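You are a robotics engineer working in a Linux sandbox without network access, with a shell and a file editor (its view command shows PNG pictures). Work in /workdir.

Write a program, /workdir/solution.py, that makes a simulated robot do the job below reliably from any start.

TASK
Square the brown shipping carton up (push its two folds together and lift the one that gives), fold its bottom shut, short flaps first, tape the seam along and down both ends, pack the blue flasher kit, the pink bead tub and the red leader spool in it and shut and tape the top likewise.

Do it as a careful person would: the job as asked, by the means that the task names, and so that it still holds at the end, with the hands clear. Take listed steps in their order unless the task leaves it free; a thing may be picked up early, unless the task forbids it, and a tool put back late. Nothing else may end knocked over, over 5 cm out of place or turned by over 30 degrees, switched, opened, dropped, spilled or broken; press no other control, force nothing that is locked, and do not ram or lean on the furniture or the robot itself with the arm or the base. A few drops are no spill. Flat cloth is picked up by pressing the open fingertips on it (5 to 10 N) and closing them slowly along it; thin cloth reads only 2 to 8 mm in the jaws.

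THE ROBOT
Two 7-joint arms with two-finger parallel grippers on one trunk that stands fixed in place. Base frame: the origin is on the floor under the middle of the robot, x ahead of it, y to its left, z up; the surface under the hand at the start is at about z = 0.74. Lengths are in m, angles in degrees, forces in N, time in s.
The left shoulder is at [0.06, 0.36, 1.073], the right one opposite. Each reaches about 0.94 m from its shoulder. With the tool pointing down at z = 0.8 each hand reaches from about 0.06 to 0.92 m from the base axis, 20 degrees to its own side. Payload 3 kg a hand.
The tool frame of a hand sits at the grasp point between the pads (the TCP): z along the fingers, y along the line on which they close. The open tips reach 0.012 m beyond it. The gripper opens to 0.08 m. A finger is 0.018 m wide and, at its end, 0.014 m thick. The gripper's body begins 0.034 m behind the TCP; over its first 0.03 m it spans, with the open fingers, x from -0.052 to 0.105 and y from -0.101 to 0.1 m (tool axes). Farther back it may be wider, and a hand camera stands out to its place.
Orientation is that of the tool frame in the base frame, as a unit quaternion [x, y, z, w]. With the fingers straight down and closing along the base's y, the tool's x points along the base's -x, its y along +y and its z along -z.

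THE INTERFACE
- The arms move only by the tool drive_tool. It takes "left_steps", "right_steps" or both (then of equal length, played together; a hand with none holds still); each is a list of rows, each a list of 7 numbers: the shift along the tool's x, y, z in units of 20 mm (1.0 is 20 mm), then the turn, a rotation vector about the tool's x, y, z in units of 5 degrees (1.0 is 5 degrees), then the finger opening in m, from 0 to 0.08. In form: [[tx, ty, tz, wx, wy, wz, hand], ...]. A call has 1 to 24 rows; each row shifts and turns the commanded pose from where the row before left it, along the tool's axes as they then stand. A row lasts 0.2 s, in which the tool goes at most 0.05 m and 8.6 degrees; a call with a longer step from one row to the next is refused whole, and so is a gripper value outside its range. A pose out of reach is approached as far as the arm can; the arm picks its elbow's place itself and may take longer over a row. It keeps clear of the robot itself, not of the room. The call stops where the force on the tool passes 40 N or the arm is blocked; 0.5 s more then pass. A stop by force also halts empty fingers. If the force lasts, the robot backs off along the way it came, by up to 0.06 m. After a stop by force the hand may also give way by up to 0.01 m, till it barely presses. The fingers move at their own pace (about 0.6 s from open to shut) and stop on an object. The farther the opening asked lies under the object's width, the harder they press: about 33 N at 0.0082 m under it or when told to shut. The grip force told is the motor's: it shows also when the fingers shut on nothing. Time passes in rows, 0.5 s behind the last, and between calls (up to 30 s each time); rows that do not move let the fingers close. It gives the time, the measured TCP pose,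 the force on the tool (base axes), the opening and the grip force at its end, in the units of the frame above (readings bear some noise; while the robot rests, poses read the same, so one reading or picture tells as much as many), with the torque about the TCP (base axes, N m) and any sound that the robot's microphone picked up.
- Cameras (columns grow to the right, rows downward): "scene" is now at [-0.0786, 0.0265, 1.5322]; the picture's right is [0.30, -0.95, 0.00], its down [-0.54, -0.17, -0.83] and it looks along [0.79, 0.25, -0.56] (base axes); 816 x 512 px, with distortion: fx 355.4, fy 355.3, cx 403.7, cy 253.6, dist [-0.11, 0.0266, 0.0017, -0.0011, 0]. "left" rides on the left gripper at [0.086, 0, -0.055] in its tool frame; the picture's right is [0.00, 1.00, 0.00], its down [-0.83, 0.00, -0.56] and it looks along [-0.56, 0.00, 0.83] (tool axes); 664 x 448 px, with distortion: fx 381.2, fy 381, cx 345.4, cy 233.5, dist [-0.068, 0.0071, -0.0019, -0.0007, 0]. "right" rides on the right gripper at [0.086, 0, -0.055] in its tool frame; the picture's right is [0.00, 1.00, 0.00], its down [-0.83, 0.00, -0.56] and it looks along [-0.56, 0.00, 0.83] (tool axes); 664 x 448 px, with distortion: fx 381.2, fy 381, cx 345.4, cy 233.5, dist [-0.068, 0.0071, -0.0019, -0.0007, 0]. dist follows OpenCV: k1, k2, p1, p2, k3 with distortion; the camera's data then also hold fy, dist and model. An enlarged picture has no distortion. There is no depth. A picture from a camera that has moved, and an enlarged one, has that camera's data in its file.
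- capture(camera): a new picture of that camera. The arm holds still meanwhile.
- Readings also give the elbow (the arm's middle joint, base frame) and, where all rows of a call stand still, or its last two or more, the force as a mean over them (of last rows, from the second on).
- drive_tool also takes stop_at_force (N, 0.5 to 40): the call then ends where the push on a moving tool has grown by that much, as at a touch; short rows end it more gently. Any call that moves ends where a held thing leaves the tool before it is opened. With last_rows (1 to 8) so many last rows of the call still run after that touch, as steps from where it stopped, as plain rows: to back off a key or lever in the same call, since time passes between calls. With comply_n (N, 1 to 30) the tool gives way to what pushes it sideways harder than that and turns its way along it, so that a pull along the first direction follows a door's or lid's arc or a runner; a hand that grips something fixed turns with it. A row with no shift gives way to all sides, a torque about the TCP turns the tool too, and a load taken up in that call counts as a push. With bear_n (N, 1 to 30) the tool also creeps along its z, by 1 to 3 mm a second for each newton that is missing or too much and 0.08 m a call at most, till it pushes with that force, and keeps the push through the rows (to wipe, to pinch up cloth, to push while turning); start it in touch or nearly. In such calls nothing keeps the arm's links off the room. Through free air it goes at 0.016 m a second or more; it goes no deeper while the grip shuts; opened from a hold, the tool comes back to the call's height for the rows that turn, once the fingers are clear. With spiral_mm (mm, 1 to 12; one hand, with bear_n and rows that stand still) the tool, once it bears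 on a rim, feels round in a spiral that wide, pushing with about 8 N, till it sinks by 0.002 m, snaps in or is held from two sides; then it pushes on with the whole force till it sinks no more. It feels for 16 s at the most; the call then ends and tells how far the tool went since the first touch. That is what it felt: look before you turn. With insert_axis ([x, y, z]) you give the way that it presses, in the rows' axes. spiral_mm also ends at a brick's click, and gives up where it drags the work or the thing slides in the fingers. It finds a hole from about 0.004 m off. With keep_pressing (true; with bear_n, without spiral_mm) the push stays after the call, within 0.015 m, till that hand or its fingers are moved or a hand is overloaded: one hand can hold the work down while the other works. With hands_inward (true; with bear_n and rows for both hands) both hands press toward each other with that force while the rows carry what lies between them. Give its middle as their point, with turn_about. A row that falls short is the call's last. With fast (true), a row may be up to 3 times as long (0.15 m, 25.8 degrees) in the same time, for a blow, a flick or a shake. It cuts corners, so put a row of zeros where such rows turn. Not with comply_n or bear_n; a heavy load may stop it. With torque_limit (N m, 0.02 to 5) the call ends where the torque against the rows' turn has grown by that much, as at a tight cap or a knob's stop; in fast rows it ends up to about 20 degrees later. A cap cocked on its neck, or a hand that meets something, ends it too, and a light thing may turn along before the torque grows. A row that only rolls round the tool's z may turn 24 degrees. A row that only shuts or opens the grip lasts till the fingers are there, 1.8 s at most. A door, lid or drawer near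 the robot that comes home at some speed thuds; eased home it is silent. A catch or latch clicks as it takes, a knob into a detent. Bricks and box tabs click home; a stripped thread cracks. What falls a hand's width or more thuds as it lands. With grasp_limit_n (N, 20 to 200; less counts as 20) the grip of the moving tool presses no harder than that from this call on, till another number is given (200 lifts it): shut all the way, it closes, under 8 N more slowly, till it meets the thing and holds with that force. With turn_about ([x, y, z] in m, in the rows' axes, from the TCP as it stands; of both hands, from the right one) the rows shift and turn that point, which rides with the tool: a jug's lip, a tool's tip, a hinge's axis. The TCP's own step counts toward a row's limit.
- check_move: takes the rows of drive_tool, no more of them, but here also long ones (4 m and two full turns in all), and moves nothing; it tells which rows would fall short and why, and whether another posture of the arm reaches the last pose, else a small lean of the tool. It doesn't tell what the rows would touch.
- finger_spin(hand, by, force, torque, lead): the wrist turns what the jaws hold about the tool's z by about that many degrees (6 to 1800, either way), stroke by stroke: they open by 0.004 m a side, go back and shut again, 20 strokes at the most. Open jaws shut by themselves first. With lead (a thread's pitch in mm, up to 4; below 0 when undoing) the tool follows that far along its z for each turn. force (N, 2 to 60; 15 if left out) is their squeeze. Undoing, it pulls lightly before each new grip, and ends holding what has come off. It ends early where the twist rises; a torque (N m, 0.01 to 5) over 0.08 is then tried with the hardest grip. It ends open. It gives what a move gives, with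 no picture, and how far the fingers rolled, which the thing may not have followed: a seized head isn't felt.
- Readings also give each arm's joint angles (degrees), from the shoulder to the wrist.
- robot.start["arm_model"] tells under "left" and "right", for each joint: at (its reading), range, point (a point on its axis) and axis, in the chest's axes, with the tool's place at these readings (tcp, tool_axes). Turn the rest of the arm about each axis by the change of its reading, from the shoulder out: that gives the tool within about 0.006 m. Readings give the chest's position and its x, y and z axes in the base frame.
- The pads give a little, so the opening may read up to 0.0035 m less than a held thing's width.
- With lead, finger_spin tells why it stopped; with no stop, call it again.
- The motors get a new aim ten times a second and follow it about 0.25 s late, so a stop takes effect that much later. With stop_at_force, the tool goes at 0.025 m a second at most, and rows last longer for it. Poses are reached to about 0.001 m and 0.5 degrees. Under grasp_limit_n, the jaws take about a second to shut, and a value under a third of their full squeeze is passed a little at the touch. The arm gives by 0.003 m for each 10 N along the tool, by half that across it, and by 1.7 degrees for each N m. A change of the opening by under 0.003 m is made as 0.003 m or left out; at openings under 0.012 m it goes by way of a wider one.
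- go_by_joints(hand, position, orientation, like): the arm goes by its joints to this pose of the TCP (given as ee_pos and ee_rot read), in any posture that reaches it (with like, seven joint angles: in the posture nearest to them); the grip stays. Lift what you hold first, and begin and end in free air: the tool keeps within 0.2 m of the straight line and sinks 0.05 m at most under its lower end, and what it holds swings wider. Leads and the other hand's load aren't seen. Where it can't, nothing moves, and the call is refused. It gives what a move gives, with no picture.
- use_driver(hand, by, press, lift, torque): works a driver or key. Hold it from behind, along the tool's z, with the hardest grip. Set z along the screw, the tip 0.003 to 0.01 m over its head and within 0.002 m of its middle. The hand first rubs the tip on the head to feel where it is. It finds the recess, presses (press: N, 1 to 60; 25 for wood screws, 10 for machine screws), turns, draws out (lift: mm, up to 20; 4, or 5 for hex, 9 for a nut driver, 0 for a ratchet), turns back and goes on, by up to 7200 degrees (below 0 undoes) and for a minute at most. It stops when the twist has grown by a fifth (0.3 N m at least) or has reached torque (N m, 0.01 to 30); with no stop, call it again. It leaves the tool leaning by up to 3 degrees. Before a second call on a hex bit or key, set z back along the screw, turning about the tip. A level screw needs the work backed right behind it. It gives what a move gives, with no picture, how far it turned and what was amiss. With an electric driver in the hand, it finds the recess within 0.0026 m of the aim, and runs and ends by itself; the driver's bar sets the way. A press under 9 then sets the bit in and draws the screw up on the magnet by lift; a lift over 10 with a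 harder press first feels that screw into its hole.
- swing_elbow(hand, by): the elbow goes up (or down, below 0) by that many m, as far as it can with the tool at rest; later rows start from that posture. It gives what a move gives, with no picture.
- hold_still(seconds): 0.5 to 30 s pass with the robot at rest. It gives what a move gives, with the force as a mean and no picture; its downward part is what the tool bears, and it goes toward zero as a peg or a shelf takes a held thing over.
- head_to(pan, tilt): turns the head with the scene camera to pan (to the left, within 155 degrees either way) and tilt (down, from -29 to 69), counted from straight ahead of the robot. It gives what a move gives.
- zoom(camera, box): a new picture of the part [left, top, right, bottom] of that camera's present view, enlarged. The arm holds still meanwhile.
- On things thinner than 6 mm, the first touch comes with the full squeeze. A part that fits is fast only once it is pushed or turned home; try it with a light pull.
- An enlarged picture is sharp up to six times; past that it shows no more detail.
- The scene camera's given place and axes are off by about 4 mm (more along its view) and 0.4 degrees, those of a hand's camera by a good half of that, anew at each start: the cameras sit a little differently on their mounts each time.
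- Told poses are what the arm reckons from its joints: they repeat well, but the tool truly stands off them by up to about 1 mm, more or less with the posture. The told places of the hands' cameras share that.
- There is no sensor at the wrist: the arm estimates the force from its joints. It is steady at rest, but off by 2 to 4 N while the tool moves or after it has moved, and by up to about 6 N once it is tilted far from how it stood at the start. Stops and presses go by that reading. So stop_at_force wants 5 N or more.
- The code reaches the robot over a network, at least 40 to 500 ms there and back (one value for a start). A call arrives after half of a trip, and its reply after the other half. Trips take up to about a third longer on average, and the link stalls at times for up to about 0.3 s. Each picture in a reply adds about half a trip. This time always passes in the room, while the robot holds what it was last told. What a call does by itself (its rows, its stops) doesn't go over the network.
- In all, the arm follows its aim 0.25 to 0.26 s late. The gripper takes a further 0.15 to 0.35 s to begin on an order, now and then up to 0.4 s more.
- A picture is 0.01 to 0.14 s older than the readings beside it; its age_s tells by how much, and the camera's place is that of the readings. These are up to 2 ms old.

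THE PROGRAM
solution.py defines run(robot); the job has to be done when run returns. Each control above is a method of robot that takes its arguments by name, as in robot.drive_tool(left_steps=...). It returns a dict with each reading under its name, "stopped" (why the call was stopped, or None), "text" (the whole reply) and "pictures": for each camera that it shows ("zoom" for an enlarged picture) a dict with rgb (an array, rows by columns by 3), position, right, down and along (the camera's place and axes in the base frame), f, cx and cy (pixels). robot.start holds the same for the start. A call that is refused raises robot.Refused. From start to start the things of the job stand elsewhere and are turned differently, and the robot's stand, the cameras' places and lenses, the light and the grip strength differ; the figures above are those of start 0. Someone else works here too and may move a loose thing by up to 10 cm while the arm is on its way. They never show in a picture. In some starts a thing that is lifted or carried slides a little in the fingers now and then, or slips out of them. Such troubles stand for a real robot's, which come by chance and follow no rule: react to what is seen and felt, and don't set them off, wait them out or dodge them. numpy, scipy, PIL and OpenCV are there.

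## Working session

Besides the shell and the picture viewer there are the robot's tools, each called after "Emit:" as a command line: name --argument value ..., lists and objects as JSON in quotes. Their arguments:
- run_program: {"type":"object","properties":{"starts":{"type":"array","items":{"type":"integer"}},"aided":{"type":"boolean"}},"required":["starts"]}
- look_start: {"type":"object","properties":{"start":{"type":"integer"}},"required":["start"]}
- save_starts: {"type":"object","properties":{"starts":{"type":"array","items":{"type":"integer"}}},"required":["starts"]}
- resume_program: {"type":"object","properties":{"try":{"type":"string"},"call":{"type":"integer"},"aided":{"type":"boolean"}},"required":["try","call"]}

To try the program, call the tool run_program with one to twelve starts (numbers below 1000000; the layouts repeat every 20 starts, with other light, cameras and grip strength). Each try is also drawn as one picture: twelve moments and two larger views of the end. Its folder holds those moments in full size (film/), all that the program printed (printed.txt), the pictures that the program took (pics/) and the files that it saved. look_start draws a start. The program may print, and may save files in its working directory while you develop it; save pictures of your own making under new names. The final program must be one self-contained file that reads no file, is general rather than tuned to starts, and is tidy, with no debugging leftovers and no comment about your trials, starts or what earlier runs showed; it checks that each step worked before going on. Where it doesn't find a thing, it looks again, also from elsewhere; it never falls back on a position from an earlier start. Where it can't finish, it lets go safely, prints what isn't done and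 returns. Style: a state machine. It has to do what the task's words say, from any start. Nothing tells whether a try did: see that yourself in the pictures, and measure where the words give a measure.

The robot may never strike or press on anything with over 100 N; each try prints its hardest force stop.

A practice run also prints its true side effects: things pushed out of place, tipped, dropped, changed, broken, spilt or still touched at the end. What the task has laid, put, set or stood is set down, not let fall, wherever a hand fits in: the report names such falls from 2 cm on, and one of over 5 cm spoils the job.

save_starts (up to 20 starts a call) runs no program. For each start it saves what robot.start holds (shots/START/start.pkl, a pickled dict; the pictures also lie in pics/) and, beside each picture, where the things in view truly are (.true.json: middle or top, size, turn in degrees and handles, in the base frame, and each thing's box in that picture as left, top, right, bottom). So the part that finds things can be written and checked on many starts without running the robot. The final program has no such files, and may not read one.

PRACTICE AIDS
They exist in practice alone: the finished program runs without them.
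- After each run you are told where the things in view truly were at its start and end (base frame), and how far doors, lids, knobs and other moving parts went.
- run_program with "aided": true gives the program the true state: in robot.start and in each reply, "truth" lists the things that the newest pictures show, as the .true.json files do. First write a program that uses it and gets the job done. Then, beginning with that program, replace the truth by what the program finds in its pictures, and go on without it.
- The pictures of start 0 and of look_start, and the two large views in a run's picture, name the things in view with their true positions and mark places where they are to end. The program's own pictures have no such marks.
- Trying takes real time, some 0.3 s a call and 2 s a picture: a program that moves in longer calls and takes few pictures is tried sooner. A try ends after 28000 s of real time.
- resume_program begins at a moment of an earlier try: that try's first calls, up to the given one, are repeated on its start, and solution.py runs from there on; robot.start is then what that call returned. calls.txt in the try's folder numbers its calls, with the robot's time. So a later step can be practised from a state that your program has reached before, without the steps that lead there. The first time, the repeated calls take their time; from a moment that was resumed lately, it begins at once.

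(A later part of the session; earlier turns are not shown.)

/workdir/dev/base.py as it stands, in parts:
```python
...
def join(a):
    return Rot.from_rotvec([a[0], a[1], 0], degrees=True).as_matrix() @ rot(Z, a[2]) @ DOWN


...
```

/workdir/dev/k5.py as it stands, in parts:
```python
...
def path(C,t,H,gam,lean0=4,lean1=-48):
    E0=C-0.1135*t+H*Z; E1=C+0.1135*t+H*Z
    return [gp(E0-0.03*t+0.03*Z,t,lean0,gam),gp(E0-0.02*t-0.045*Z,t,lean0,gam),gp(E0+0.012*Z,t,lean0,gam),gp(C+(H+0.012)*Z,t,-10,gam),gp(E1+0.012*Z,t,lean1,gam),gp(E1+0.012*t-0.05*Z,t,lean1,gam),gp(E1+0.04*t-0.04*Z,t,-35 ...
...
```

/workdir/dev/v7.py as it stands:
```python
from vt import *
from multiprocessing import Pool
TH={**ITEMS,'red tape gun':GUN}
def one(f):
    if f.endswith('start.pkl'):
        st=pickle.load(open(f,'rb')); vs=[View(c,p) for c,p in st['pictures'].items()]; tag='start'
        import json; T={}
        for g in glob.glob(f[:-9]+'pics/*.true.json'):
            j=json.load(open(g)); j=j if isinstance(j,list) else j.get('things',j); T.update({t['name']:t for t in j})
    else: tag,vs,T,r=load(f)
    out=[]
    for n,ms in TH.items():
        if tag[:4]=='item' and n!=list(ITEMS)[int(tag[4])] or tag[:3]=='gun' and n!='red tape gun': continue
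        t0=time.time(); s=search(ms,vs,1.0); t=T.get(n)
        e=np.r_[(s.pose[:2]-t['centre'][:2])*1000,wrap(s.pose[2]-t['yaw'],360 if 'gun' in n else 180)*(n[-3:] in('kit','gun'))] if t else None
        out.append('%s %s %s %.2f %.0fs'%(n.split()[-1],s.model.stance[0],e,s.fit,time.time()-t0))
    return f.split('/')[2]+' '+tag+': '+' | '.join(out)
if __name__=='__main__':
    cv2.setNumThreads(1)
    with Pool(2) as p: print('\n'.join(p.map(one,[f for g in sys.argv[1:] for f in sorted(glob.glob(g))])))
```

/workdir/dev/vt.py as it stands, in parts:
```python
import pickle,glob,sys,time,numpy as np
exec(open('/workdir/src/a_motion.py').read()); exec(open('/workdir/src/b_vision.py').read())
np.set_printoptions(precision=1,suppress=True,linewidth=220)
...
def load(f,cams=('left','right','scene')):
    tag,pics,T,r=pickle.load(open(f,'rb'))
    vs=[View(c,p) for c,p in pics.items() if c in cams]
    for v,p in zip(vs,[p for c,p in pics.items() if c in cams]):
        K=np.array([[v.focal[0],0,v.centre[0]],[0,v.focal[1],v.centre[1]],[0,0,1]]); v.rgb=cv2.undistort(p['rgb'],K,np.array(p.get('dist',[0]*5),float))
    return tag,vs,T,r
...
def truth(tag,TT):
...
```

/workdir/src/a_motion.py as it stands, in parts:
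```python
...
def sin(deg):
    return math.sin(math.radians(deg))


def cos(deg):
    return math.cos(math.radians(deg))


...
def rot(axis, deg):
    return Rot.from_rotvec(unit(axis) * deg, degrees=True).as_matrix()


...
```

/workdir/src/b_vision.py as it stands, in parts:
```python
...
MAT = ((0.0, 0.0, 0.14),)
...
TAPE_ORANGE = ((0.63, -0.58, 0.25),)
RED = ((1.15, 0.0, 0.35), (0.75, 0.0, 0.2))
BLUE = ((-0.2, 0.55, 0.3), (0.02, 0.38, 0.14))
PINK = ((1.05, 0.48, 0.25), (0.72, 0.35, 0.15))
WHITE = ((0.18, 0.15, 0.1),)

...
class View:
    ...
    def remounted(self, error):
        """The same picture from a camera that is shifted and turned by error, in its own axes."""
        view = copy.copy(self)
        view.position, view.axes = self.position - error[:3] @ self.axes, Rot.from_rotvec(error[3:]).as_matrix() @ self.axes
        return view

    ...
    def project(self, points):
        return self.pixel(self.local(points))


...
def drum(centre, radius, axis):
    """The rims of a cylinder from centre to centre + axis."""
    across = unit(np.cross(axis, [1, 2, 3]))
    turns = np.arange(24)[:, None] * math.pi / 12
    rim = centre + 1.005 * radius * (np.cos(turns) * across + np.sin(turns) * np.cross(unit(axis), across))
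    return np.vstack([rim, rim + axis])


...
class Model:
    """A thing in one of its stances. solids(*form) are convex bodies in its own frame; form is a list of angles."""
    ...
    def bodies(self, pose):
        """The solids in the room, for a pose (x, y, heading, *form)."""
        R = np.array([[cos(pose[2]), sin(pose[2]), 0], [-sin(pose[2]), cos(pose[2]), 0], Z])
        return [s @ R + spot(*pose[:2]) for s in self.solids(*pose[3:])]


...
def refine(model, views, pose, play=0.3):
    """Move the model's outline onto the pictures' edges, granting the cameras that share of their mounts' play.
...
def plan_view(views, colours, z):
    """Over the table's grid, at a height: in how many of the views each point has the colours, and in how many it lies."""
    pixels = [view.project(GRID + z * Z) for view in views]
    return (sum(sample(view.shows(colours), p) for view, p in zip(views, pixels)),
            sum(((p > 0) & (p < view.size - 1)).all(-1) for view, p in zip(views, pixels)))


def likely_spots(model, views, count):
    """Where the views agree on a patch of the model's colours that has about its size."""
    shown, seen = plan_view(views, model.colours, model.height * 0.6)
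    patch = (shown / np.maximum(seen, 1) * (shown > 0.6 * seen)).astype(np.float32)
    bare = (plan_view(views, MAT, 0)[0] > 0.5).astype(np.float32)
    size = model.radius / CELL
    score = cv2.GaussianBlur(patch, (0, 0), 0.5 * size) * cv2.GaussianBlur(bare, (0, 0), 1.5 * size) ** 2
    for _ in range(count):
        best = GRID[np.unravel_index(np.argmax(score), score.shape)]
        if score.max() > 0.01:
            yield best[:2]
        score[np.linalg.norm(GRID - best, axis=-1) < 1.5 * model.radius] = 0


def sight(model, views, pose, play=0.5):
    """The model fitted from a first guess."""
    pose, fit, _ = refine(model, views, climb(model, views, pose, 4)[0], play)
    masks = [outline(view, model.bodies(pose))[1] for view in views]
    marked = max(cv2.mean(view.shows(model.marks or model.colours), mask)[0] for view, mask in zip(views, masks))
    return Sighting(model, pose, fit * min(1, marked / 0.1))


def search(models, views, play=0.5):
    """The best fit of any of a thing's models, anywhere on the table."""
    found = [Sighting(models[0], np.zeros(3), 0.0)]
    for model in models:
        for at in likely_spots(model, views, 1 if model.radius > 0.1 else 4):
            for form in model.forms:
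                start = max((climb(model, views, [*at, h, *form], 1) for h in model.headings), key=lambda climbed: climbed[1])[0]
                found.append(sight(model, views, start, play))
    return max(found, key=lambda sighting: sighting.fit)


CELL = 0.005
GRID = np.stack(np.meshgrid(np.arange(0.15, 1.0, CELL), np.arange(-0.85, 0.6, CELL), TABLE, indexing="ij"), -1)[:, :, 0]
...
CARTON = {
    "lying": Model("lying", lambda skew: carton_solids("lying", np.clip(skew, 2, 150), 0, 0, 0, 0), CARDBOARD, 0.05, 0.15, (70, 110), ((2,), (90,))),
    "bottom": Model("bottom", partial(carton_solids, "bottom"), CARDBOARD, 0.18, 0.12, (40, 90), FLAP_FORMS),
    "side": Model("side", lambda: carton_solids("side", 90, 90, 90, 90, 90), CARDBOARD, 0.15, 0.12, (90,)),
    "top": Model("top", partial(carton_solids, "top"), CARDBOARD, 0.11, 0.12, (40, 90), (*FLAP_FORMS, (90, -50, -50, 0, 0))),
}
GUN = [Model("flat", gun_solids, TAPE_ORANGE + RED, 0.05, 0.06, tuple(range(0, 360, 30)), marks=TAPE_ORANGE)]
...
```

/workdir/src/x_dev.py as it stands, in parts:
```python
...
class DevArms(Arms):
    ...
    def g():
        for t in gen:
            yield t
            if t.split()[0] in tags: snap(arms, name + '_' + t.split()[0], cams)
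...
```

View /tmp/a.png

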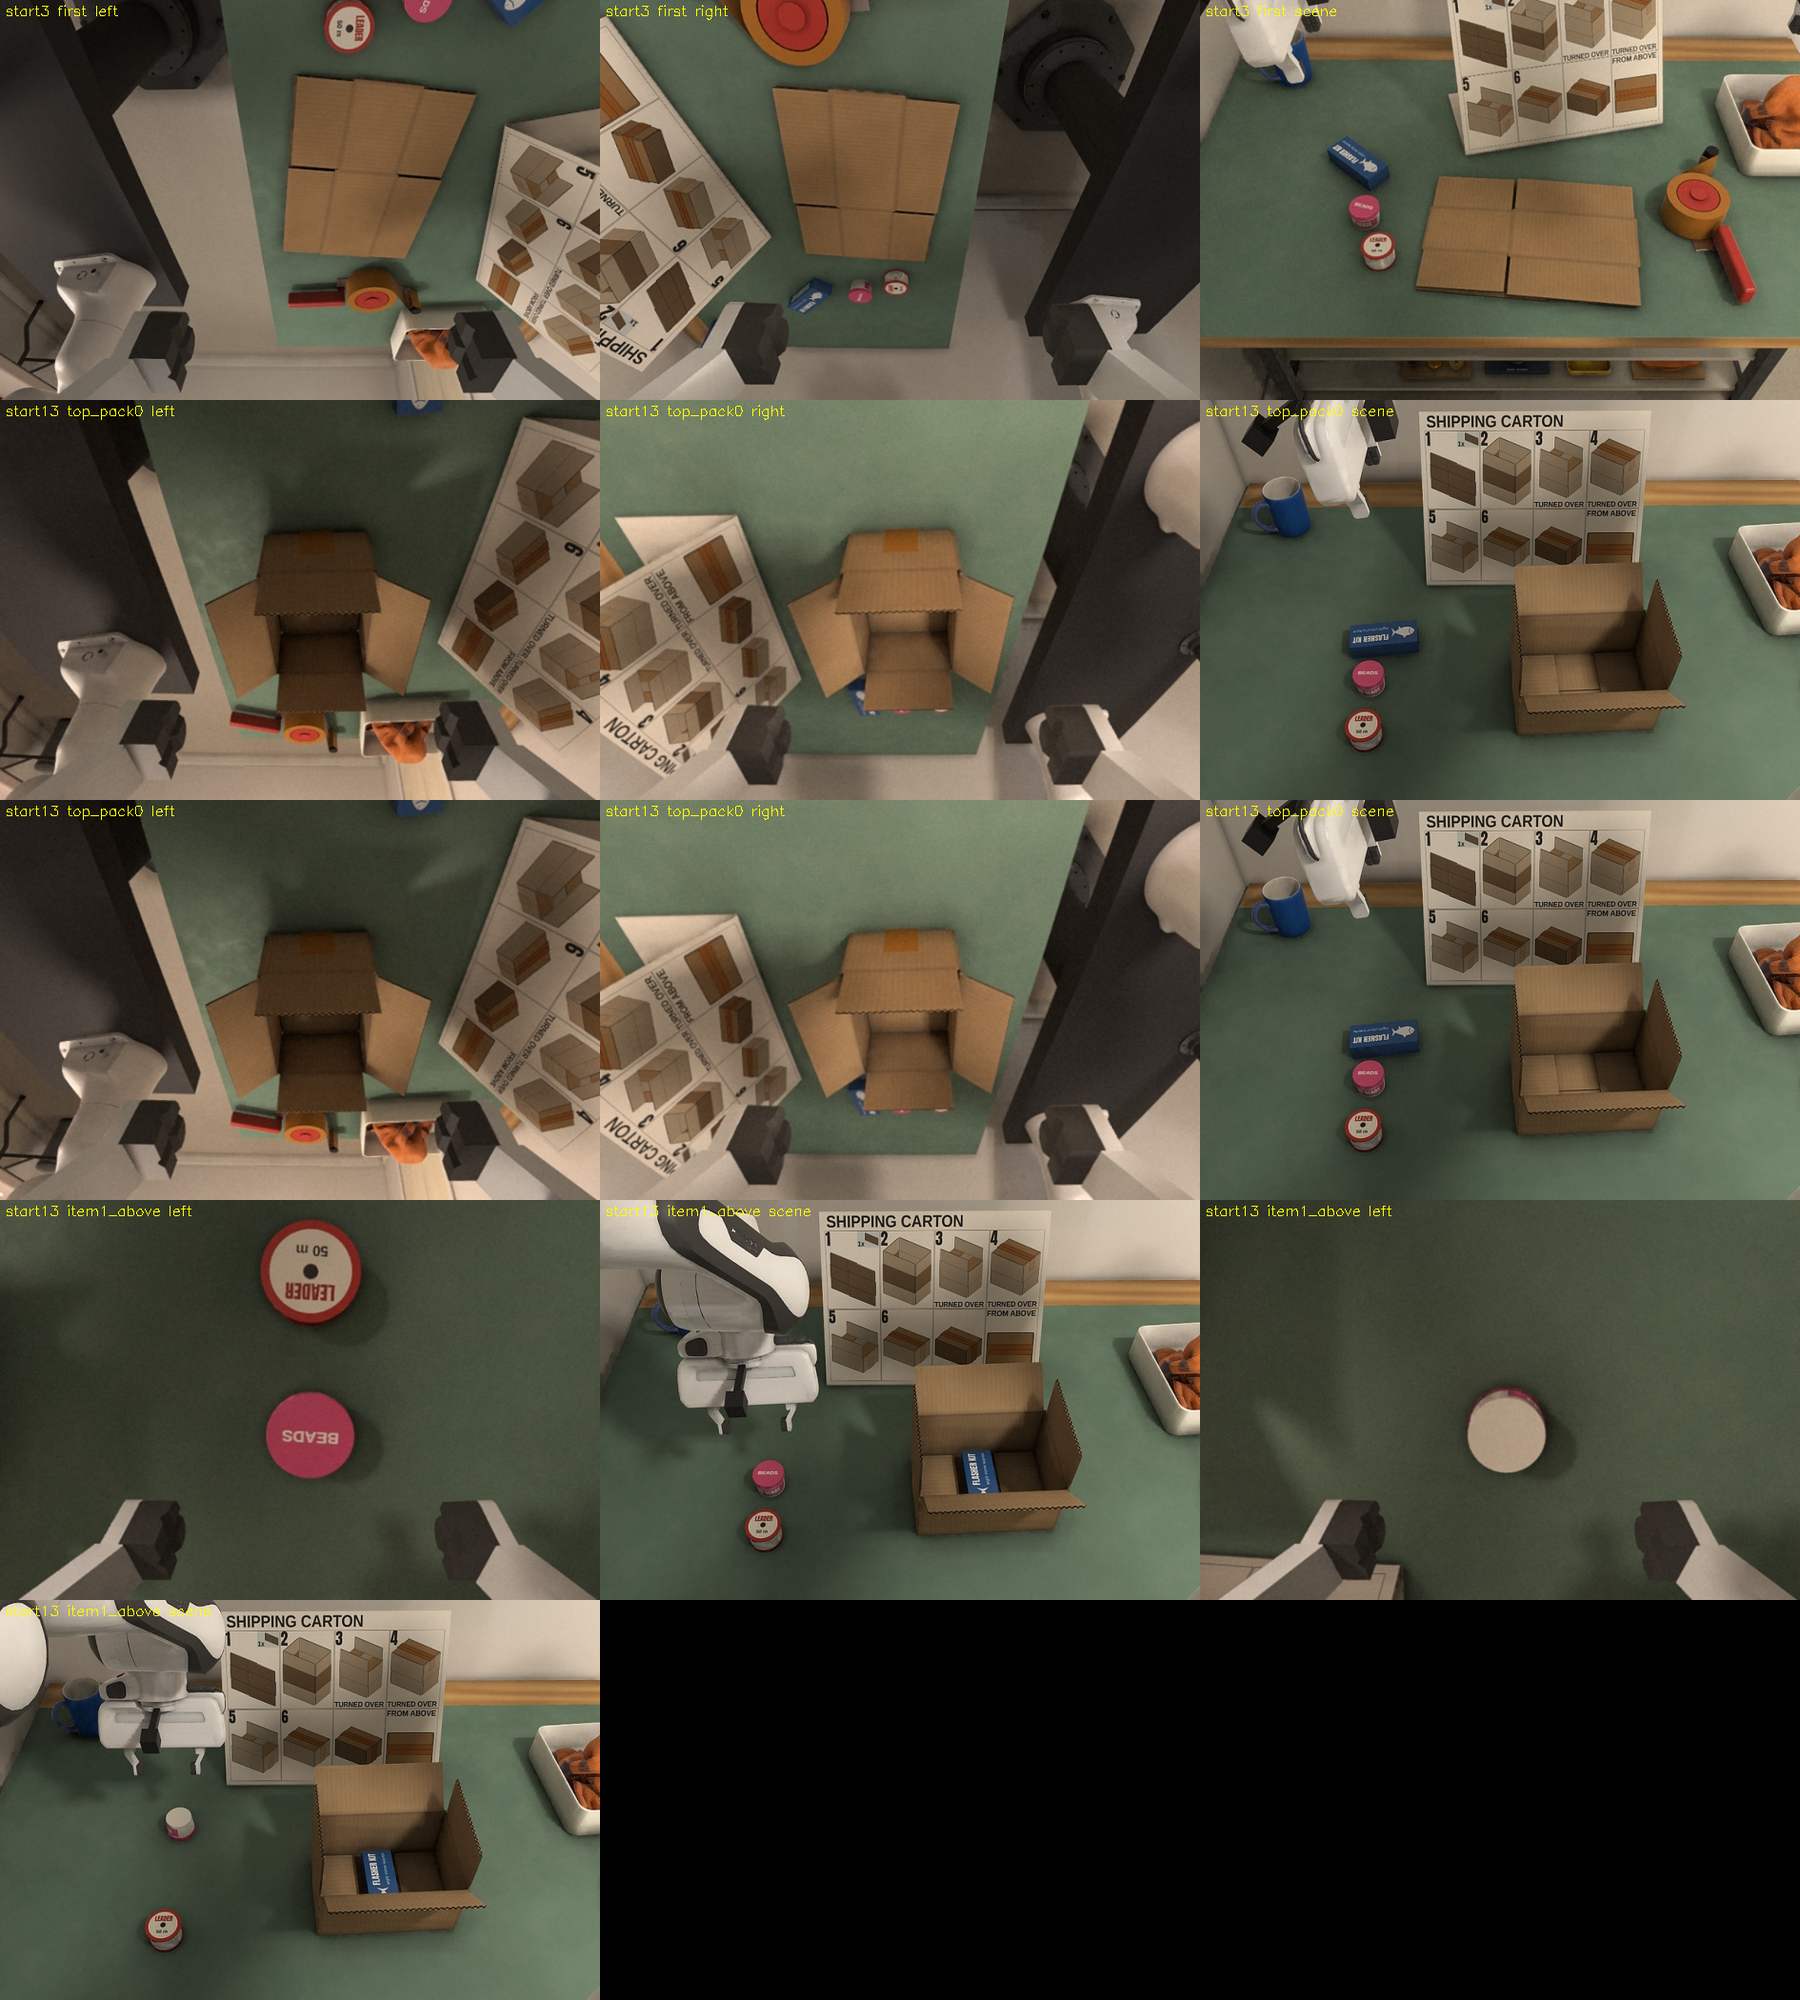

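```bash
cd /workdir/dev; cat > v9.py <<'E'
from vt import *
for f in sorted(glob.glob('../runs/06[16]*/look_*item[12]_above.pkl'))+sorted(glob.glob('../runs/06[16]*/look_*first.pkl')):
    tag,vs,T,r=load(f); o=[]
    for v in vs:
        for n in ('red leader spool','pink bead tub'):
            if n not in T: continue
            c=np.array(T[n]['centre'])+[0,0,0.016]
            a=np.random.RandomState(0).rand(2,400); P=c+0.016*np.sqrt(a[0])[:,None]*np.c_[np.cos(a[1]*6.28),np.sin(a[1]*6.28),0*a[0]]
            px=v.project(P).astype(int); ok=((px>0)&(px<v.size-1)).all(1)
            if ok.mean()<0.9: continue
            px=px[ok]; g=v.rgb[px[:,1],px[:,0],1]; k=g>np.percentile(g,60)
            if n[0]=='p' and tag=='first': continue
            o.append('%s/%s (%.2f %.2f g%d)'%(v.camera[0],n[0],*np.median(v.chroma[px[k,1],px[k,0]],0),np.median(g[k])))
    print(f[8:],' '.join(o))
E
python3 v9.py; python3 - <<'E'
import pickle
d=pickle.load(open('/workdir/runs/066_start3/look_007_first.pkl','rb'))
for n,t in d[2].items():
    if not n.startswith('brown') : print(n,{k:v for k,v in t.items() if k!='name'})
E
```

```text
061_start1/look_283_item1_above.pkl l/r (0.23 0.08 g143) l/p (0.66 0.27 g77) s/r (0.23 0.07 g161) s/p (0.57 0.23 g115)
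061_start1/look_303_item2_above.pkl l/r (0.23 0.07 g153) s/r (0.24 0.07 g161) s/p (0.54 0.24 g140)
061_start17/look_278_item1_above.pkl l/p (0.64 0.28 g83) s/r (0.23 0.09 g158) s/p (0.65 0.28 g94)
061_start17/look_298_item2_above.pkl l/r (0.23 0.07 g153) s/r (0.23 0.09 g160) s/p (0.69 0.30 g69)
061_start18/look_282_item1_above.pkl l/p (0.59 0.24 g89) s/r (0.24 0.07 g152) s/p (0.65 0.28 g95)
061_start18/look_302_item2_above.pkl l/r (0.24 0.07 g140) s/r (0.24 0.07 g156) s/p (0.61 0.24 g81)
066_start10/look_265_item1_above.pkl l/r (0.22 0.08 g204) l/p (0.53 0.23 g133) s/r (0.22 0.09 g201) s/p (0.58 0.26 g120)
066_start10/look_285_item2_above.pkl l/r (0.22 0.07 g202) l/p (0.48 0.20 g151) s/r (0.22 0.08 g201) s/p (0.62 0.26 g115)
066_start13/look_282_item1_above.pkl l/r (0.21 0.08 g139) l/p (0.55 0.24 g91) s/r (0.22 0.08 g155) s/p (0.61 0.27 g92)
066_start13/look_297_item1_above.pkl l/p (0.20 0.09 g156) s/r (0.22 0.08 g157) s/p (0.22 0.08 g158)
066_start13/look_317_item2_above.pkl l/r (0.22 0.07 g149) s/r (0.22 0.07 g154) s/p (0.21 0.10 g201)
066_start2/look_263_item1_above.pkl l/r (0.23 0.07 g160) l/p (0.65 0.27 g95) s/r (0.23 0.07 g181) s/p (0.67 0.29 g98)
066_start8/look_275_item1_above.pkl l/r (0.22 0.07 g196) l/p (0.60 0.26 g104) s/r (0.24 0.07 g178) s/p (0.62 0.26 g96)
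066_start8/look_295_item2_above.pkl l/r (0.23 0.06 g198) s/r (0.24 0.07 g175) s/p (0.63 0.27 g101)
061_start1/look_007_first.pkl l/r (0.22 0.07 g161) r/r (0.25 0.07 g149) s/r (0.24 0.06 g162)
061_start17/look_007_first.pkl r/r (0.25 0.08 g151) s/r (0.22 0.09 g170)
061_start18/look_007_first.pkl l/r (0.22 0.07 g148) r/r (0.24 0.08 g158) s/r (0.23 0.07 g164)
061_start4/look_007_first.pkl l/r (0.21 0.08 g135) r/r (0.21 0.08 g141) s/r (0.22 0.08 g128)
066_start10/look_007_first.pkl r/r (0.26 0.07 g195) s/r (0.22 0.08 g203)
066_start13/look_007_first.pkl r/r (0.23 0.08 g150) s/r (0.22 0.08 g164)
066_start15/look_007_first.pkl l/r (0.22 0.05 g135) r/r (0.24 0.05 g134) s/r (0.25 0.05 g112)
066_start2/look_007_first.pkl r/r (0.25 0.07 g175) s/r (0.23 0.07 g178)
066_start3/look_007_first.pkl l/r (0.22 0.07 g162) r/r (0.23 0.07 g148) s/r (0.22 0.07 g172)
066_start8/look_007_first.pkl r/r (0.25 0.07 g192) s/r (0.25 0.07 g187)
pink bead tub {'centre': [0.622, 0.22, 0.757], 'size': [0.052, 0.052, 0.034], 'yaw': -107.0, 'tilt': 0, 'foot_top_z': [0.74, 0.774]}
red leader spool {'centre': [0.539, 0.186, 0.756], 'size': [0.056, 0.056, 0.032], 'yaw': -90.0, 'tilt': 0, 'foot_top_z': [0.74, 0.772]}
red tape gun {'centre': [0.593, -0.379, 0.769], 'size': [0.307, 0.125, 0.058], 'yaw': 5.0, 'tilt': 0, 'foot_top_z': [0.74, 0.798], 'handles': [[0.501, -0.404, 0.769]]}
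blue flasher kit {'centre': [0.747, 0.252, 0.755], 'size': [0.12, 0.05, 0.03], 'yaw': 48.0, 'tilt': 0, 'foot_top_z': [0.74, 0.77]}
```

```bash
cd /workdir/dev; python3 - <<'E'
import re
p='/workdir/src/b_vision.py'; s=open(p).read()
s=s.replace("WHITE = ((0.18, 0.15, 0.1),)","WHITE = ((0.22, 0.08, 0.11),)").replace("PINK = ((1.05, 0.48, 0.25), (0.72, 0.35, 0.15))","PINK = ((1.05, 0.48, 0.25), (0.66, 0.3, 0.17))")
a=s.index("def likely_spots"); b=s.index("def sight(")
s=s[:a]+'''def likely_spots(model, views, count):
    """Where the views show a patch of the model's marks with mat around it, the likeliest first."""
    shown, seen = plan_view(views, model.marks or model.colours, model.height * 0.6)
    patch = (shown / np.maximum(seen, 1) * (1 if model.marks else shown > 0.6 * seen)).astype(np.float32)
    bare = (plan_view(views, MAT, 0)[0] > 0.5).astype(np.float32)
    size = model.radius / CELL
    score = cv2.GaussianBlur(patch, (0, 0), 0.5 * size) * cv2.GaussianBlur(bare, (0, 0), 1.5 * size) ** 2
    for _ in range(count):
        best = GRID[np.unravel_index(np.argmax(score), score.shape)]
        if score.max() > 0.003:
            yield best[:2]
        score[np.linalg.norm(GRID - best, axis=-1) < 1.5 * model.radius] = 0


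'''+s[b:]
s=s.replace("1 if model.radius > 0.1 else 4","6 if model.marks else 1")
open(p,'w').write(s)
E
time python3 v7.py '../runs/06[16]*/look_*first.pkl' '../runs/06[16]*/look_*item?_above.pkl' '../runs/066*/look_*top_pack?.pkl' | cut -c1-230
```

```text
061_start1 first: kit f [-0.7  2.3  0.6] 0.88 1s | tub u [-1.3  1.3 -0. ] 0.95 1s | spool r [  19.  -602.2    0. ] 0.30 1s | gun f [-0.7  3.3 -0.4] 0.81 2s
061_start17 first: kit f [-2.1 -0.5 -0.7] 0.95 1s | tub u [-1.7 -0.3 -0. ] 0.93 1s | spool u [-2.  -4.5  0. ] 0.84 1s | gun f [-0.1 -1.   0.6] 0.66 2s
061_start18 first: kit f [-4.5 -2.3  0.2] 0.95 1s | tub u [-2.8 -2.1  0. ] 0.91 1s | spool u [-3.1 -1.7 -0. ] 0.88 1s | gun f [-1.8 -0.5 -0.1] 0.79 2s
061_start4 first: kit f [-1.5  1.   0.1] 0.96 1s | tub u [0.1 0.4 0. ] 0.91 1s | spool u [-1.1  1.3  0. ] 0.87 1s | gun f [ 1.7 -1.5  1.1] 0.70 2s
066_start10 first: kit f [-2.5 -1.9  0.3] 0.95 1s | tub u [-4.6 -5.3 -0. ] 0.85 1s | spool u [ -46.6 -639.8   -0. ] 0.25 1s | gun f [-2.8 -4.2  0.5] 0.73 2s
066_start13 first: kit f [-1.7 -1.6 -0.4] 0.96 1s | tub u [-1.  -3.2 -0. ] 0.94 1s | spool u [ -32.5 -648.1   -0. ] 0.25 1s | gun f [-0.6  2.8 -0.6] 0.82 2s
066_start15 first: kit f [-1.1  0.9 -0.2] 0.96 1s | tub u [-1.4 -0.2  0. ] 0.93 1s | spool u [-1.7  0.8 -0. ] 0.84 1s | gun f [0.2 1.6 0.5] 0.80 2s
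066_start2 first: kit f [-0.9  3.   0.2] 0.96 1s | tub u [-1.5 -3.   0. ] 0.91 1s | spool u [-2.4 -5.4 -0. ] 0.73 1s | gun f [1.6 0.3 0.9] 0.72 2s
066_start3 first: kit f [ 2.5 -0.4  0.2] 0.89 1s | tub r [-1.1 -2.6  0. ] 0.84 1s | spool r [   5. -572.   -0.] 0.32 1s | gun f [ 0.8  2.4 -1.3] 0.78 2s
066_start8 first: kit f [ 1.3 -5.2  0.1] 0.93 1s | tub u [ 1.5 -5.3 -0. ] 0.90 1s | spool r [  60.2 -606.2   -0. ] 0.30 1s | gun f [3.1 0.1 0.1] 0.79 2s
061_start1 item0_above: kit f [-1.4 -0.8  0.5] 0.97 1s
061_start1 item1_above: tub u [-2.3  1.7 -0. ] 0.95 1s
061_start1 item2_above: spool u [-2.4  1.9  0. ] 0.96 1s
061_start17 item0_above: kit f [ 2.9 -0.7 -0.6] 0.97 1s
061_start17 item1_above: tub u [-0.2 -2.7 -0. ] 0.89 1s
061_start17 item2_above: spool u [ 0.6 -1.8  0. ] 0.96 1s
061_start18 item0_above: kit f [ 2.8 -3.5  0. ] 0.96 1s
061_start18 item1_above: tub u [-3.7 -2.6  0. ] 0.85 1s
061_start18 item2_above: spool u [-2.3 -4.  -0. ] 0.96 1s
061_start4 item0_above: kit f [-1.1 -0.3  0.4] 0.97 1s
066_start10 item0_above: kit f [-1.2  0.2  0.1] 0.97 1s
066_start10 item1_above: tub u [-0.7 -0.6 -0. ] 0.88 1s
066_start10 item2_above: spool u [-1.3 -0.2 -0. ] 0.96 1s
066_start13 item0_above: kit f [ 0.1  0.1 -0.5] 0.97 1s
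066_start13 item0_above: kit f [ 0.2 -0.2  0.1] 0.97 1s
066_start13 item1_above: tub u [-0.4 -1.3 -0. ] 0.92 1s
066_start13 item1_above: tub u [-1.8 -1.5  0. ] 0.91 1s
066_start13 item2_above: spool u [-0.7 -1.3  0. ] 0.95 1s
066_start2 item0_above: kit f [-1.7  0.2  0.3] 0.97 1s
066_start2 item1_above: tub u [-0.6  2.6  0. ] 0.93 1s
066_start8 item0_above: kit f [ 1.6 -2.3 -0.2] 0.97 1s
066_start8 item0_above: kit f [ 1.3  0.7 -0.5] 0.97 1s
066_start8 item1_above: tub u [-0.4 -0.9 -0. ] 0.89 1s
066_start8 item2_above: spool u [-0.3 -0.9  0. ] 0.95 1s
066_start10 top_pack0: kit f [-2.9 -1.8  0.3] 0.94 1s | tub u [-4.6 -5.4 -0. ] 0.83 1s | spool u [-3.3 -2.6 -0. ] 0.90 1s | gun f [-1.5  2.4 -1. ] 0.27 2s
066_start10 top_pack1: kit o [587.6 528.1 -70.2] 0.01 1s | tub u [-4.9 -5.8 -0. ] 0.82 1s | spool u [-4.2 -3.3 -0. ] 0.90 1s | gun f [-85.1 516.1  11.3] 0.31 2s
066_start10 top_pack2: kit o [585.8 532.9 -72.6] 0.04 1s | tub u [ 7.4  2.7 -0. ] 0.78 1s | spool u [-3.9 -3.2 -0. ] 0.90 1s | gun f [-0.6  3.7 -3.3] 0.31 2s
066_start13 top_pack0: kit f [-1.5 -2.1  0. ] 0.93 1s | tub u [ 7.6  1.8 -0. ] 0.84 1s | spool u [ 0.3 -1.2  0. ] 0.85 1s | gun f [-23.8  -3.4  -1. ] 0.50 2s
066_start13 top_pack0: kit f [-1.7 -3.   0.6] 0.93 1s | tub u [ 7.5  1.7 -0. ] 0.84 1s | spool u [ 0.4 -1.2  0. ] 0.85 1s | gun f [ -1.4 -11.1  -0.7] 0.50 2s
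066_start13 top_pack1: kit f [-459.  149.   -3.] 0.00 1s | tub u [ 8.   2.2 -0. ] 0.84 1s | spool u [ 0.5 -1.  -0. ] 0.82 1s | gun f [-4.3 -8.9  0.2] 0.52 2s
066_start13 top_pack1: kit f [-459.  149.   -3.] 0.00 1s | tub u [-3.3 -2.2 -0. ] 0.89 1s | spool u [ 0.2 -1.2 -0. ] 0.85 1s | gun f [ -3.2 -10.7  -0.4] 0.50 2s
066_start13 top_pack2: kit f [-459.  149.   -3.] 0.00 1s | tub u [-430.  149.   -0.] 0.00 0s | spool u [ 0.4 -1.  -0. ] 0.85 1s | gun f [-7.7 -7.4  0.2] 0.52 2s
066_start2 top_pack0: kit f [-1.7  2.2 -0. ] 0.92 1s | tub u [-2.5 -5.5  0. ] 0.86 1s | spool u [-2.1 -3.8 -0. ] 0.90 1s | gun f [2.8 8.2 2.2] 0.40 2s
066_start2 top_pack1: kit f [613.6 673.6 -56.5] 0.09 1s | tub u [-1.8 -5.1 -0. ] 0.84 1s | spool u [-1.7 -3.5 -0. ] 0.90 1s | gun f [3.3 6.  1.6] 0.40 2s
066_start2 top_pack1: kit o [604.5 665.4 -60.2] 0.11 1s | tub u [ 0.8  2.4 -0. ] 0.91 1s | spool u [-1.7 -3.3 -0. ] 0.90 1s | gun f [ 0.9 13.2  4.4] 0.40 2s
066_start8 top_pack0: kit f [ 1.1 -6.2  0.2] 0.92 1s | tub u [ 2.6 -9.3 -0. ] 0.84 1s | spool u [ -0.7 -11.5   0. ] 0.90 1s | gun f [-1.  -0.8  0.6] 0.58 2s
066_start8 top_pack0: kit f [ 1.1 -7.8  0.1] 0.91 1s | tub u [ 3.4 -8.6 -0. ] 0.81 1s | spool u [ -0.7 -11.5   0. ] 0.90 1s | gun f [-1.  -0.3  0.8] 0.52 2s
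066_start8 top_pack1: kit f [-432.  106.   -2.] 0.00 1s | tub u [ 2.5 -9.3  0. ] 0.84 1s | spool u [ -0.8 -11.5   0. ] 0.90 1s | gun f [-1.5  3.3  2.1] 0.45 2s
066_start8 top_pack2: kit o [548.1 619.2 -55.9] 0.03 1s | tub u [-405.  109.   -0.] 0.00 1s | spool u [ -0.2 -11.1  -0. ] 0.89 1s | gun f [-0.9  1.   1. ] 0.50 2s
real	1m14.724s
user	2m20.847s
sys	0m1.410s
```

```bash
cd /workdir/dev; cat > v10.py <<'E'
from vt import *
rows=[]
for g in sys.argv[1:]:
  for f in sorted(glob.glob(g))[:1]:
    tag,vs,T,r=load(f); t=T['red tape gun']; pose=np.array([*t['centre'][:2],t['yaw']])
    for v in vs:
        c=v.project(np.array(t['centre']))
        if not ((c>-20)&(c<v.size+20)).all(): continue
        k=3; px=v.project(np.vstack(GUN[0].bodies(pose))); half=int(np.ptp(px,axis=0).max()/2+25); half=min(half,230); c=(px.min(0)+px.max(0))/2
        s=600/(2*half); M=np.array([[s,0,300-s*c[0]],[0,s,300-s*c[1]]]); im=cv2.warpAffine(v.rgb[:,:,::-1].copy(),M,(600,600),flags=cv2.INTER_CUBIC)
        for b in GUN[0].bodies(pose):
            q=(v.project(b)*s+M[:,2]).astype(np.float32); cv2.polylines(im,[cv2.convexHull(q).astype(int)],True,(255,255,0),1)
        rows.append(im)
while len(rows)%3: rows.append(rows[0]*0)
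cv2.imwrite('/tmp/a.png',np.vstack([np.hstack(rows[k:k+3]) for k in range(0,len(rows),3)]))
E
python3 v10.py '../runs/066_start3/look_*first.pkl' '../runs/066_start10/look_011*' '../runs/066_start13/look_*top_back*'
```

```text
(no output)
```

View /tmp/a.png

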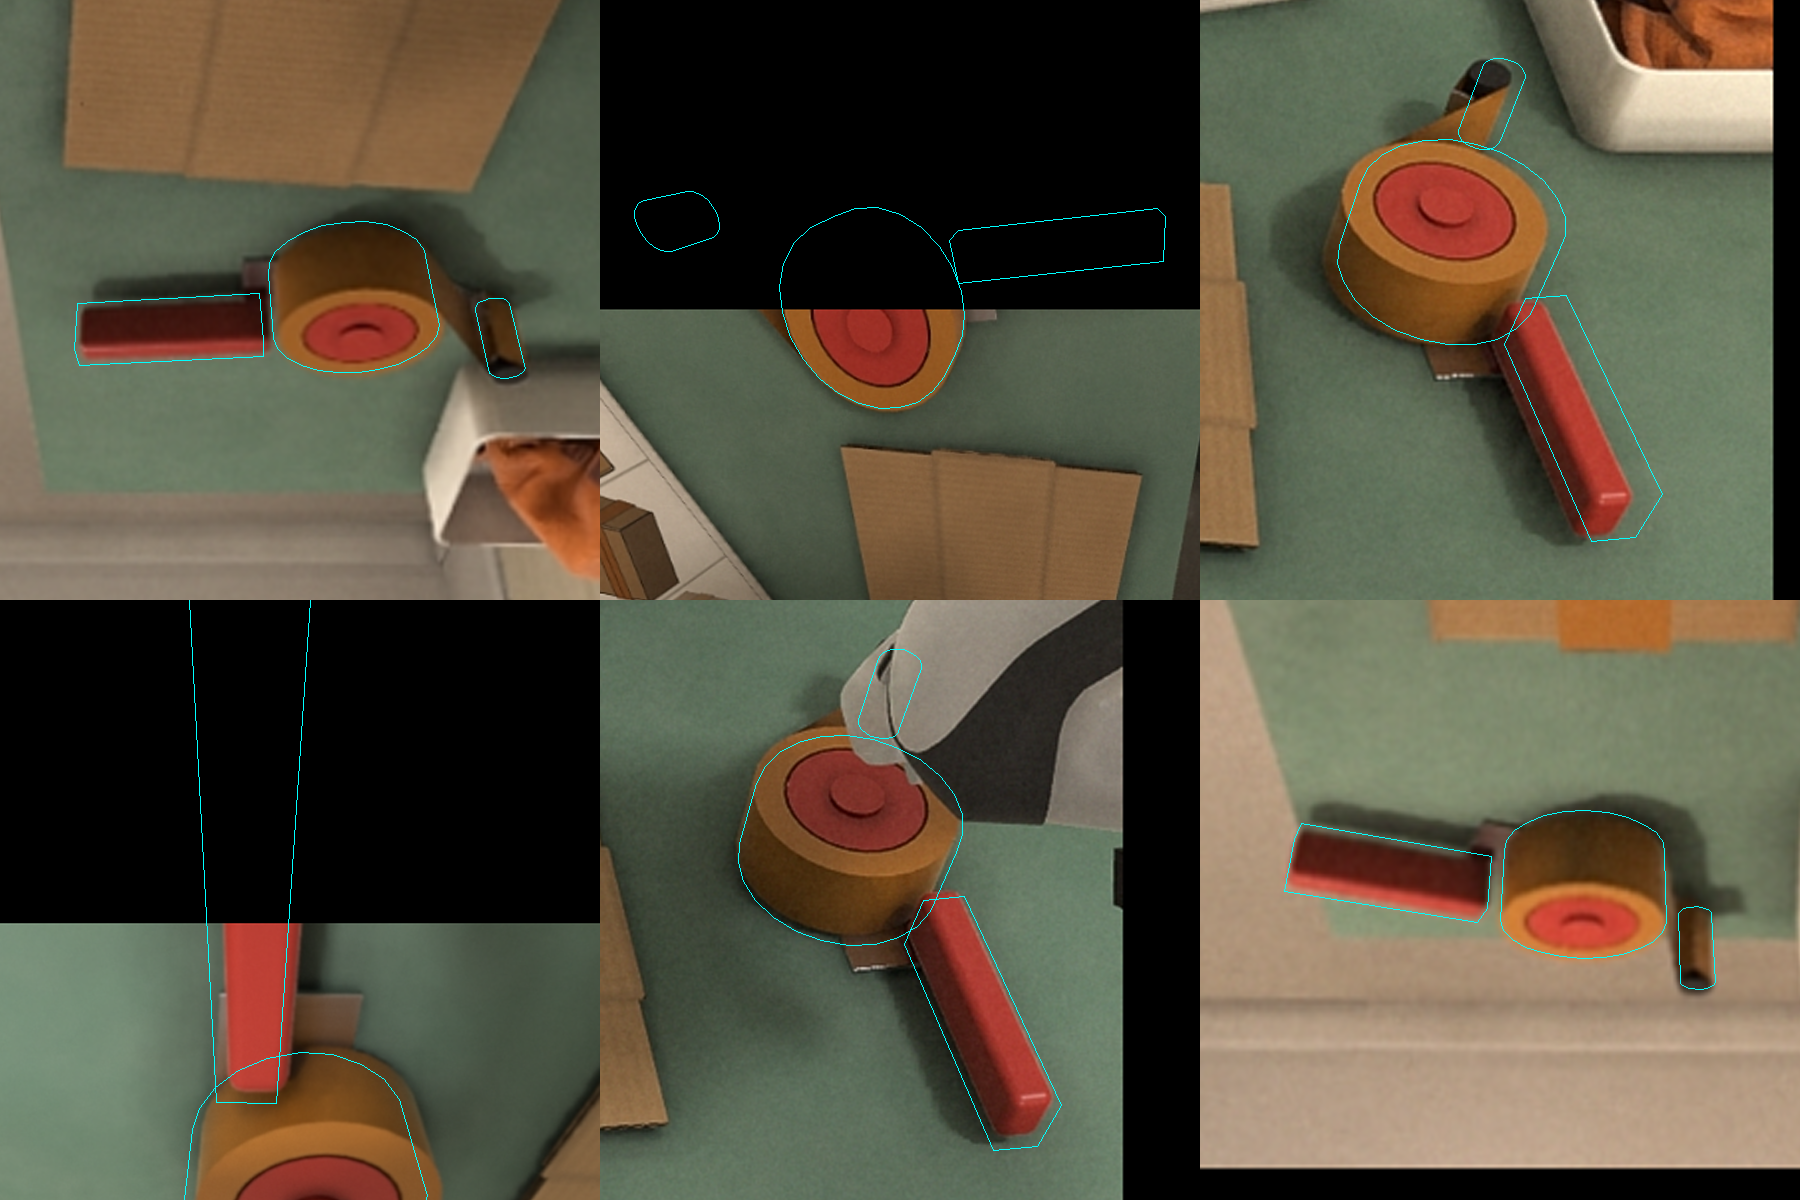

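```bash
cd /workdir; grep -il "slip\|left the" runs/*/log.txt runs/*/printed.txt 2>/dev/null | head -30; grep -h -i "left the\|slip" runs/*/log.txt | cut -c1-260 | head -30
```

```text
runs/061_start4/log.txt
runs/066_start13/log.txt
runs/066_start2/log.txt
runs/066_start8/log.txt
runs/044_start0/printed.txt
runs/061_start4/printed.txt
runs/066_start13/printed.txt
runs/066_start2/printed.txt
runs/066_start8/printed.txt
  stop 259 stopped in row 5 (left hand): the held thing left the tool; the commanded pose is now the measured one [] [-2.1 -0.8 -1.1] [ 1.9  0.6 -0.8] [0.696  0.2305 0.9088] [ 0.4647 -0.4798  1.1503]
TROUBLE stopped in row 5 (left hand): the held thing left the tool; the commanded pose is now the measured one 259 [19.4, 26.5, -12.4, 109.8, 44.0, 42.6, 80.5] [-12.9, -22.8, -6.7, 130.1, 7.2, 75.8, -111.0] C[0.557, -0.194, 0.792] y-89 t90 btf=-50 ftf=-50 lbf=
  stop 252 stopped in row 4 (left hand): the held thing left the tool; the commanded pose is now the measured one [] [ 1.3 -0.4 -0.4] [-0.7  1.  -1. ] [0.5631 0.1875 0.864 ] [ 0.45   -0.4377  1.1501]
SLIP blue flasher kit stopped in row 4 (left hand): the held thing left the tool; the commanded pose is now the measured one
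  stop 288 stopped in row 10 (left hand): the held thing left the tool; the commanded pose is now the measured one [] [0.7 0.9 0.5] [-0.9 -0.1 -1.2] [ 0.4478 -0.055   1.0085] [ 0.4498 -0.4376  1.15  ]
SLIP pink bead tub stopped in row 10 (left hand): the held thing left the tool; the commanded pose is now the measured one
  stop 269 stopped in row 7 (left hand): the held thing left the tool; the commanded pose is now the measured one [] [-3.3 -4.1  2.2] [0.7 1.1 2.3] [0.5198 0.0514 1.0078] [ 0.4646 -0.4604  1.1503]
SLIP pink bead tub stopped in row 7 (left hand): the held thing left the tool; the commanded pose is now the measured one
SLIP blue flasher kit stopped in row 4 (left hand): the force on the tool passed its limit at 71 N (the readings are from after the stop); the commanded pose is now the measured one
  stop 386 stopped in row 4 (right hand): the held thing left the tool; the commanded pose is now the measured one [] [0.5 0.8 0.6] [-2.5 -0.4 -0.1] [0.4498 0.1795 1.1501] [ 0.3487 -0.5629  0.8594]
TROUBLE stopped in row 4 (right hand): the held thing left the tool; the commanded pose is now the measured one 386 [21.5, -25.5, -0.5, 134.2, 10.2, 68.1, -72.6] [12.8, -3.4, -34.3, 165.4, 76.0, -1.4, -77.9] C[0.476, -0.271, 0.792] y-138 t90 bbf=90 btf=51 fbf=
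```

```bash
cd /workdir/dev; cat > v11.py <<'E'
from vt import *
def solids(rx,ry,rr,z0,z1,h0,h1,hy,hw,hz,hh):
    m=1e-3
    c=0.004
    sec=[(y*(hw*m-a),z*(hh*m-b)) for y in(-1,1) for z in(-1,1) for a,b in((0,c),(c,0))]
    return [drum(np.array([0.036+rx*m,0.009+ry*m,z0*m]),rr*m,(z1-z0)*m*Z), np.array([[x*m,-0.0175+hy*m+y,hz*m+z] for x in(h0,h1) for y,z in sec])]
M=Model('flat',solids,TAPE_ORANGE+RED,0.05,0.06)
f0=np.array([0,0,54,4,53,-152,-26,0,11,29,18.]); res=[]
for d in sorted(glob.glob('../runs/06[16]_*')):
    tag,vs,T,r=load(glob.glob(d+'/look_*first.pkl')[0])
    p,fit,mounts=refine(CARTON['lying'],vs,truth(tag,T),1.0)
    allv=[v.remounted(mounts[v.camera]) for v in vs]; t=T['red tape gun']
    tag2,vs2,T2,r=load(sorted(glob.glob(d+'/look_*gun_above.pkl'))[0])
    if np.allclose(T2['red tape gun']['centre'],t['centre'],atol=0.002): allv+=[v.remounted(mounts[v.camera]) for v in vs2 if v.camera=='right']
    pose=np.array([*t['centre'][:2],t['yaw'],*f0]); q,fit,_=refine(M,allv,pose,0.3)
    e=rot(Z,-t['yaw'])[:2,:2]@(q[:2]-pose[:2])*1000; f=q[3:].copy(); f[[0,5,6]]+=e[0]; f[[1,7]]+=e[1]
    print(d[8:],'%.2f'%fit,f,'%.1f'%(q[2]-pose[2])); res.append(f)
print(np.median(res,0))
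E
python3 v11.py
```

```text
061_start1 0.78 [   0.1    2.5   54.5    2.9   49.2 -150.3  -25.4    2.3   11.2   26.3   16.8] 0.6
061_start17 0.79 [   0.1    0.9   53.5    4.6   53.  -150.7  -24.5    0.9   11.    27.5   16.7] 0.4
061_start18 0.72 [  -2.6    0.7   52.8    4.7   55.5 -153.3  -27.9    1.1   11.1   27.8   16.5] 0.1
061_start4 0.74 [  -0.4    2.5   53.4    4.9   54.9 -149.9  -25.6    2.6   11.    29.7   17. ] -0.1
066_start10 0.75 [  -2.     1.1   53.5    5.7   54.7 -153.3  -27.3    2.2   11.2   29.2   16.6] 0.7
066_start13 0.75 [   0.3    2.1   54.     5.4   52.4 -150.9  -25.3    2.5   10.9   29.3   16.8] 0.4
066_start15 0.67 [   6.8    0.2   53.9    1.3   50.5 -151.1  -19.    -0.3   11.2   24.7   16.8] 0.5
066_start2 0.69 [   4.1    1.3   53.6    2.2   51.1 -147.4  -21.8    1.6   11.2   26.2   16.6] 0.5
066_start3 0.71 [   0.5    2.    53.4    4.3   53.  -150.   -25.2    1.9   11.    28.    16.6] -0.4
066_start8 0.78 [   3.     0.2   53.3    6.    54.7 -148.5  -22.6    0.4   11.2   30.1   16.4] -0.3
[   0.2    1.2   53.5    4.6   53.  -150.5  -25.3    1.7   11.1   27.9   16.7]
```

```bash
cd /workdir; ls runs/066_start8/pics | tail -4; tail -12 runs/066_start8/log.txt | cut -c1-250; tail -8 runs/066_start8/calls.txt | cut -c1-200; cat runs/044_start0/printed.txt | tail -8 | cut -c1-250; ls runs/066_start8/film; python3 - <<'E'
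import cv2,glob
f=sorted(glob.glob('/workdir/runs/066_start8/pics/*scene.png'))[-1]
im=cv2.imread(f); cv2.imwrite('/tmp/a.png',cv2.resize(im[130:430,250:700],None,fx=3,fy=3,interpolation=cv2.INTER_CUBIC))
import json,os
g=f.replace('.png','.true.json')
if os.path.exists(g): print([t for t in json.load(open(g)) if 'gun' in t['name']])
E
```

```text
431_zoom.json
431_zoom.png
437_scene.json
437_scene.png
[356] a90: L[-5. -0.  6.] R[0. 1. 6.] E0.20,-0.36 C[0.515, -0.106, 0.792] y-89 t90 bbf=90 btf=90 fbf=90 ftf=88 lbf=90 ltf=90 lw=90 rbf=90 rtf=90
[365] look top_long C[0.515, -0.105, 0.792] y-89 t90 btf=51 ftf=50 ltf=87 lw=90 rtf=87 gun[0.395, -0.561, 0.769] kit[0.434, -0.105, 0.758] tub[0.405, -0.107, 0.79] spool[0.465, -0.107, 0.789]
-- slide from call 365 t 686.8
[366] hover: L[-0.  1. -2.] R[-1. -2.  2.] E0.29,-0.36 C[0.515, -0.105, 0.792] y-89 t90 bbf=90 btf=51 fbf=90 ftf=50 lbf=90 ltf=87 lw=90 rbf=90 rtf=87
[368] pinched: L[-1.  8.  0.] R[-1. -7.  0.] E0.26,-0.36 C[0.52, -0.109, 0.792] y-92 t90 bbf=90 btf=51 fbf=90 ftf=55 lbf=90 ltf=87 lw=90 rbf=90 rtf=87
[369] moved: L[ 2.  5. -1.] R[-3. -2. -1.] E0.20,-0.38 C[0.476, -0.271, 0.793] y-137 t90 bbf=90 btf=51 fbf=90 ftf=55 lbf=90 ltf=87 lw=90 rbf=90 rtf=87
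[378] look top_roof C[0.476, -0.271, 0.792] y-138 t90 btf=51 fbf=90 ftf=50 ltf=87 lw=90 rtf=87 gun[0.395, -0.561, 0.769] kit[0.422, -0.21, 0.759] tub[0.401, -0.19, 0.79] spool[0.441, -0.234, 0.79]
[381] look gun_above C[0.476, -0.271, 0.792] y-138 t90 bbf=90 btf=51 fbf=90 ftf=50 ltf=87 rtf=87 gun[0.395, -0.561, 0.769] kit[0.422, -0.21, 0.759] tub[0.401, -0.19, 0.79] spool[0.441, -0.234, 0.79]
-- gun from call 381 t 715.5
[382] hover: L[-1.  1.  0.] R[-0.  0.  1.] E0.38,-0.37 C[0.476, -0.271, 0.792] y-138 t90 bbf=90 btf=51 fbf=90 ftf=50 ltf=87 rtf=87
  stop 386 stopped in row 4 (right hand): the held thing left the tool; the commanded pose is now the measured one [] [0.5 0.8 0.6] [-2.5 -0.4 -0.1] [0.4498 0.1795 1.1501] [ 0.3487 -0.5629  0.8594]
TROUBLE stopped in row 4 (right hand): the held thing left the tool; the commanded pose is now the measured one 386 [21.5, -25.5, -0.5, 134.2, 10.2, 68.1, -72.6] [12.8, -3.4, -34.3, 165.4, 76.0, -1.4, -77.9] C[0.476, -0.271, 0.792] y-138 t90 bbf=90 b
380 715.7 s capture
381 716.0 s zoom
382 718.3 s drive_tool
383 720.2 s drive_tool
384 722.0 s drive_tool
385 723.4 s hold_still
386 725.0 s drive_tool
387 725.2 s capture
[12] up: FL [-1.3 -1.   4.9] FR [ 4.8  0.2 -0.8] | C[0.459, -0.001, 0.866] y-150 t90 bbf=88 bw=90 fbf=88 ftf=0 lbf=90 ltf=0 lw=90 rbf=90 rtf=-0 rw=90
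roller [-0.0016 -0.0003  0.0104] F [-5.0507 -0.5481  1.9   ] T [0.3, -0.41, -0.06]
[15] corner: FL [-1.4 -1.1  5.1] FR [ 5.6  1.3 -1.1] | C[0.459, -0.001, 0.866] y-150 t90 bbf=88 bw=90 fbf=88 ftf=0 lbf=90 ltf=0 lw=90 rbf=90 rtf=-0 rw=90
roller [0.0197 0.     0.0118] F [-7.1828 -0.2409  7.5   ] T [0.3, -0.93, -0.13]
[17] top: FL [-1.8 -2.2  3.3] FR [7.6 2.1 4.5] | C[0.457, -0.002, 0.866] y-150 t90 bbf=88 bw=90 fbf=88 ftf=0 lbf=90 ltf=0 lw=90 rbf=90 rtf=-0 rw=90
roller [0.0289 0.0003 0.0103] F [0.  0.  1.3] T [-0.44, 0.07, 0.12]
[20] left up: FL [ 1.1  0.9 -1.7] FR [ 1.5 -1.7 -1.7] | C[0.397, -0.038, 0.866] y-148 t90 bbf=88 bw=90 fbf=88 ftf=0 lbf=90 ltf=0 lw=90 rbf=90 rtf=-0 rw=90
  swing left stopped (right hand): the held thing left the tool; the commanded pose is now the measured one [6.4, 12.0, 13.3, 114.3, 28.7, 53.6, -86.4] [-0.0327 -0.0594 -0.0132]
00_0s.png
01_31s.png
02_56s.png
03_98s.png
04_143s.png
05_180s.png
06_251s.png
07_315s.png
08_434s.png
09_605s.png
10_675s.png
11_725s.png
```

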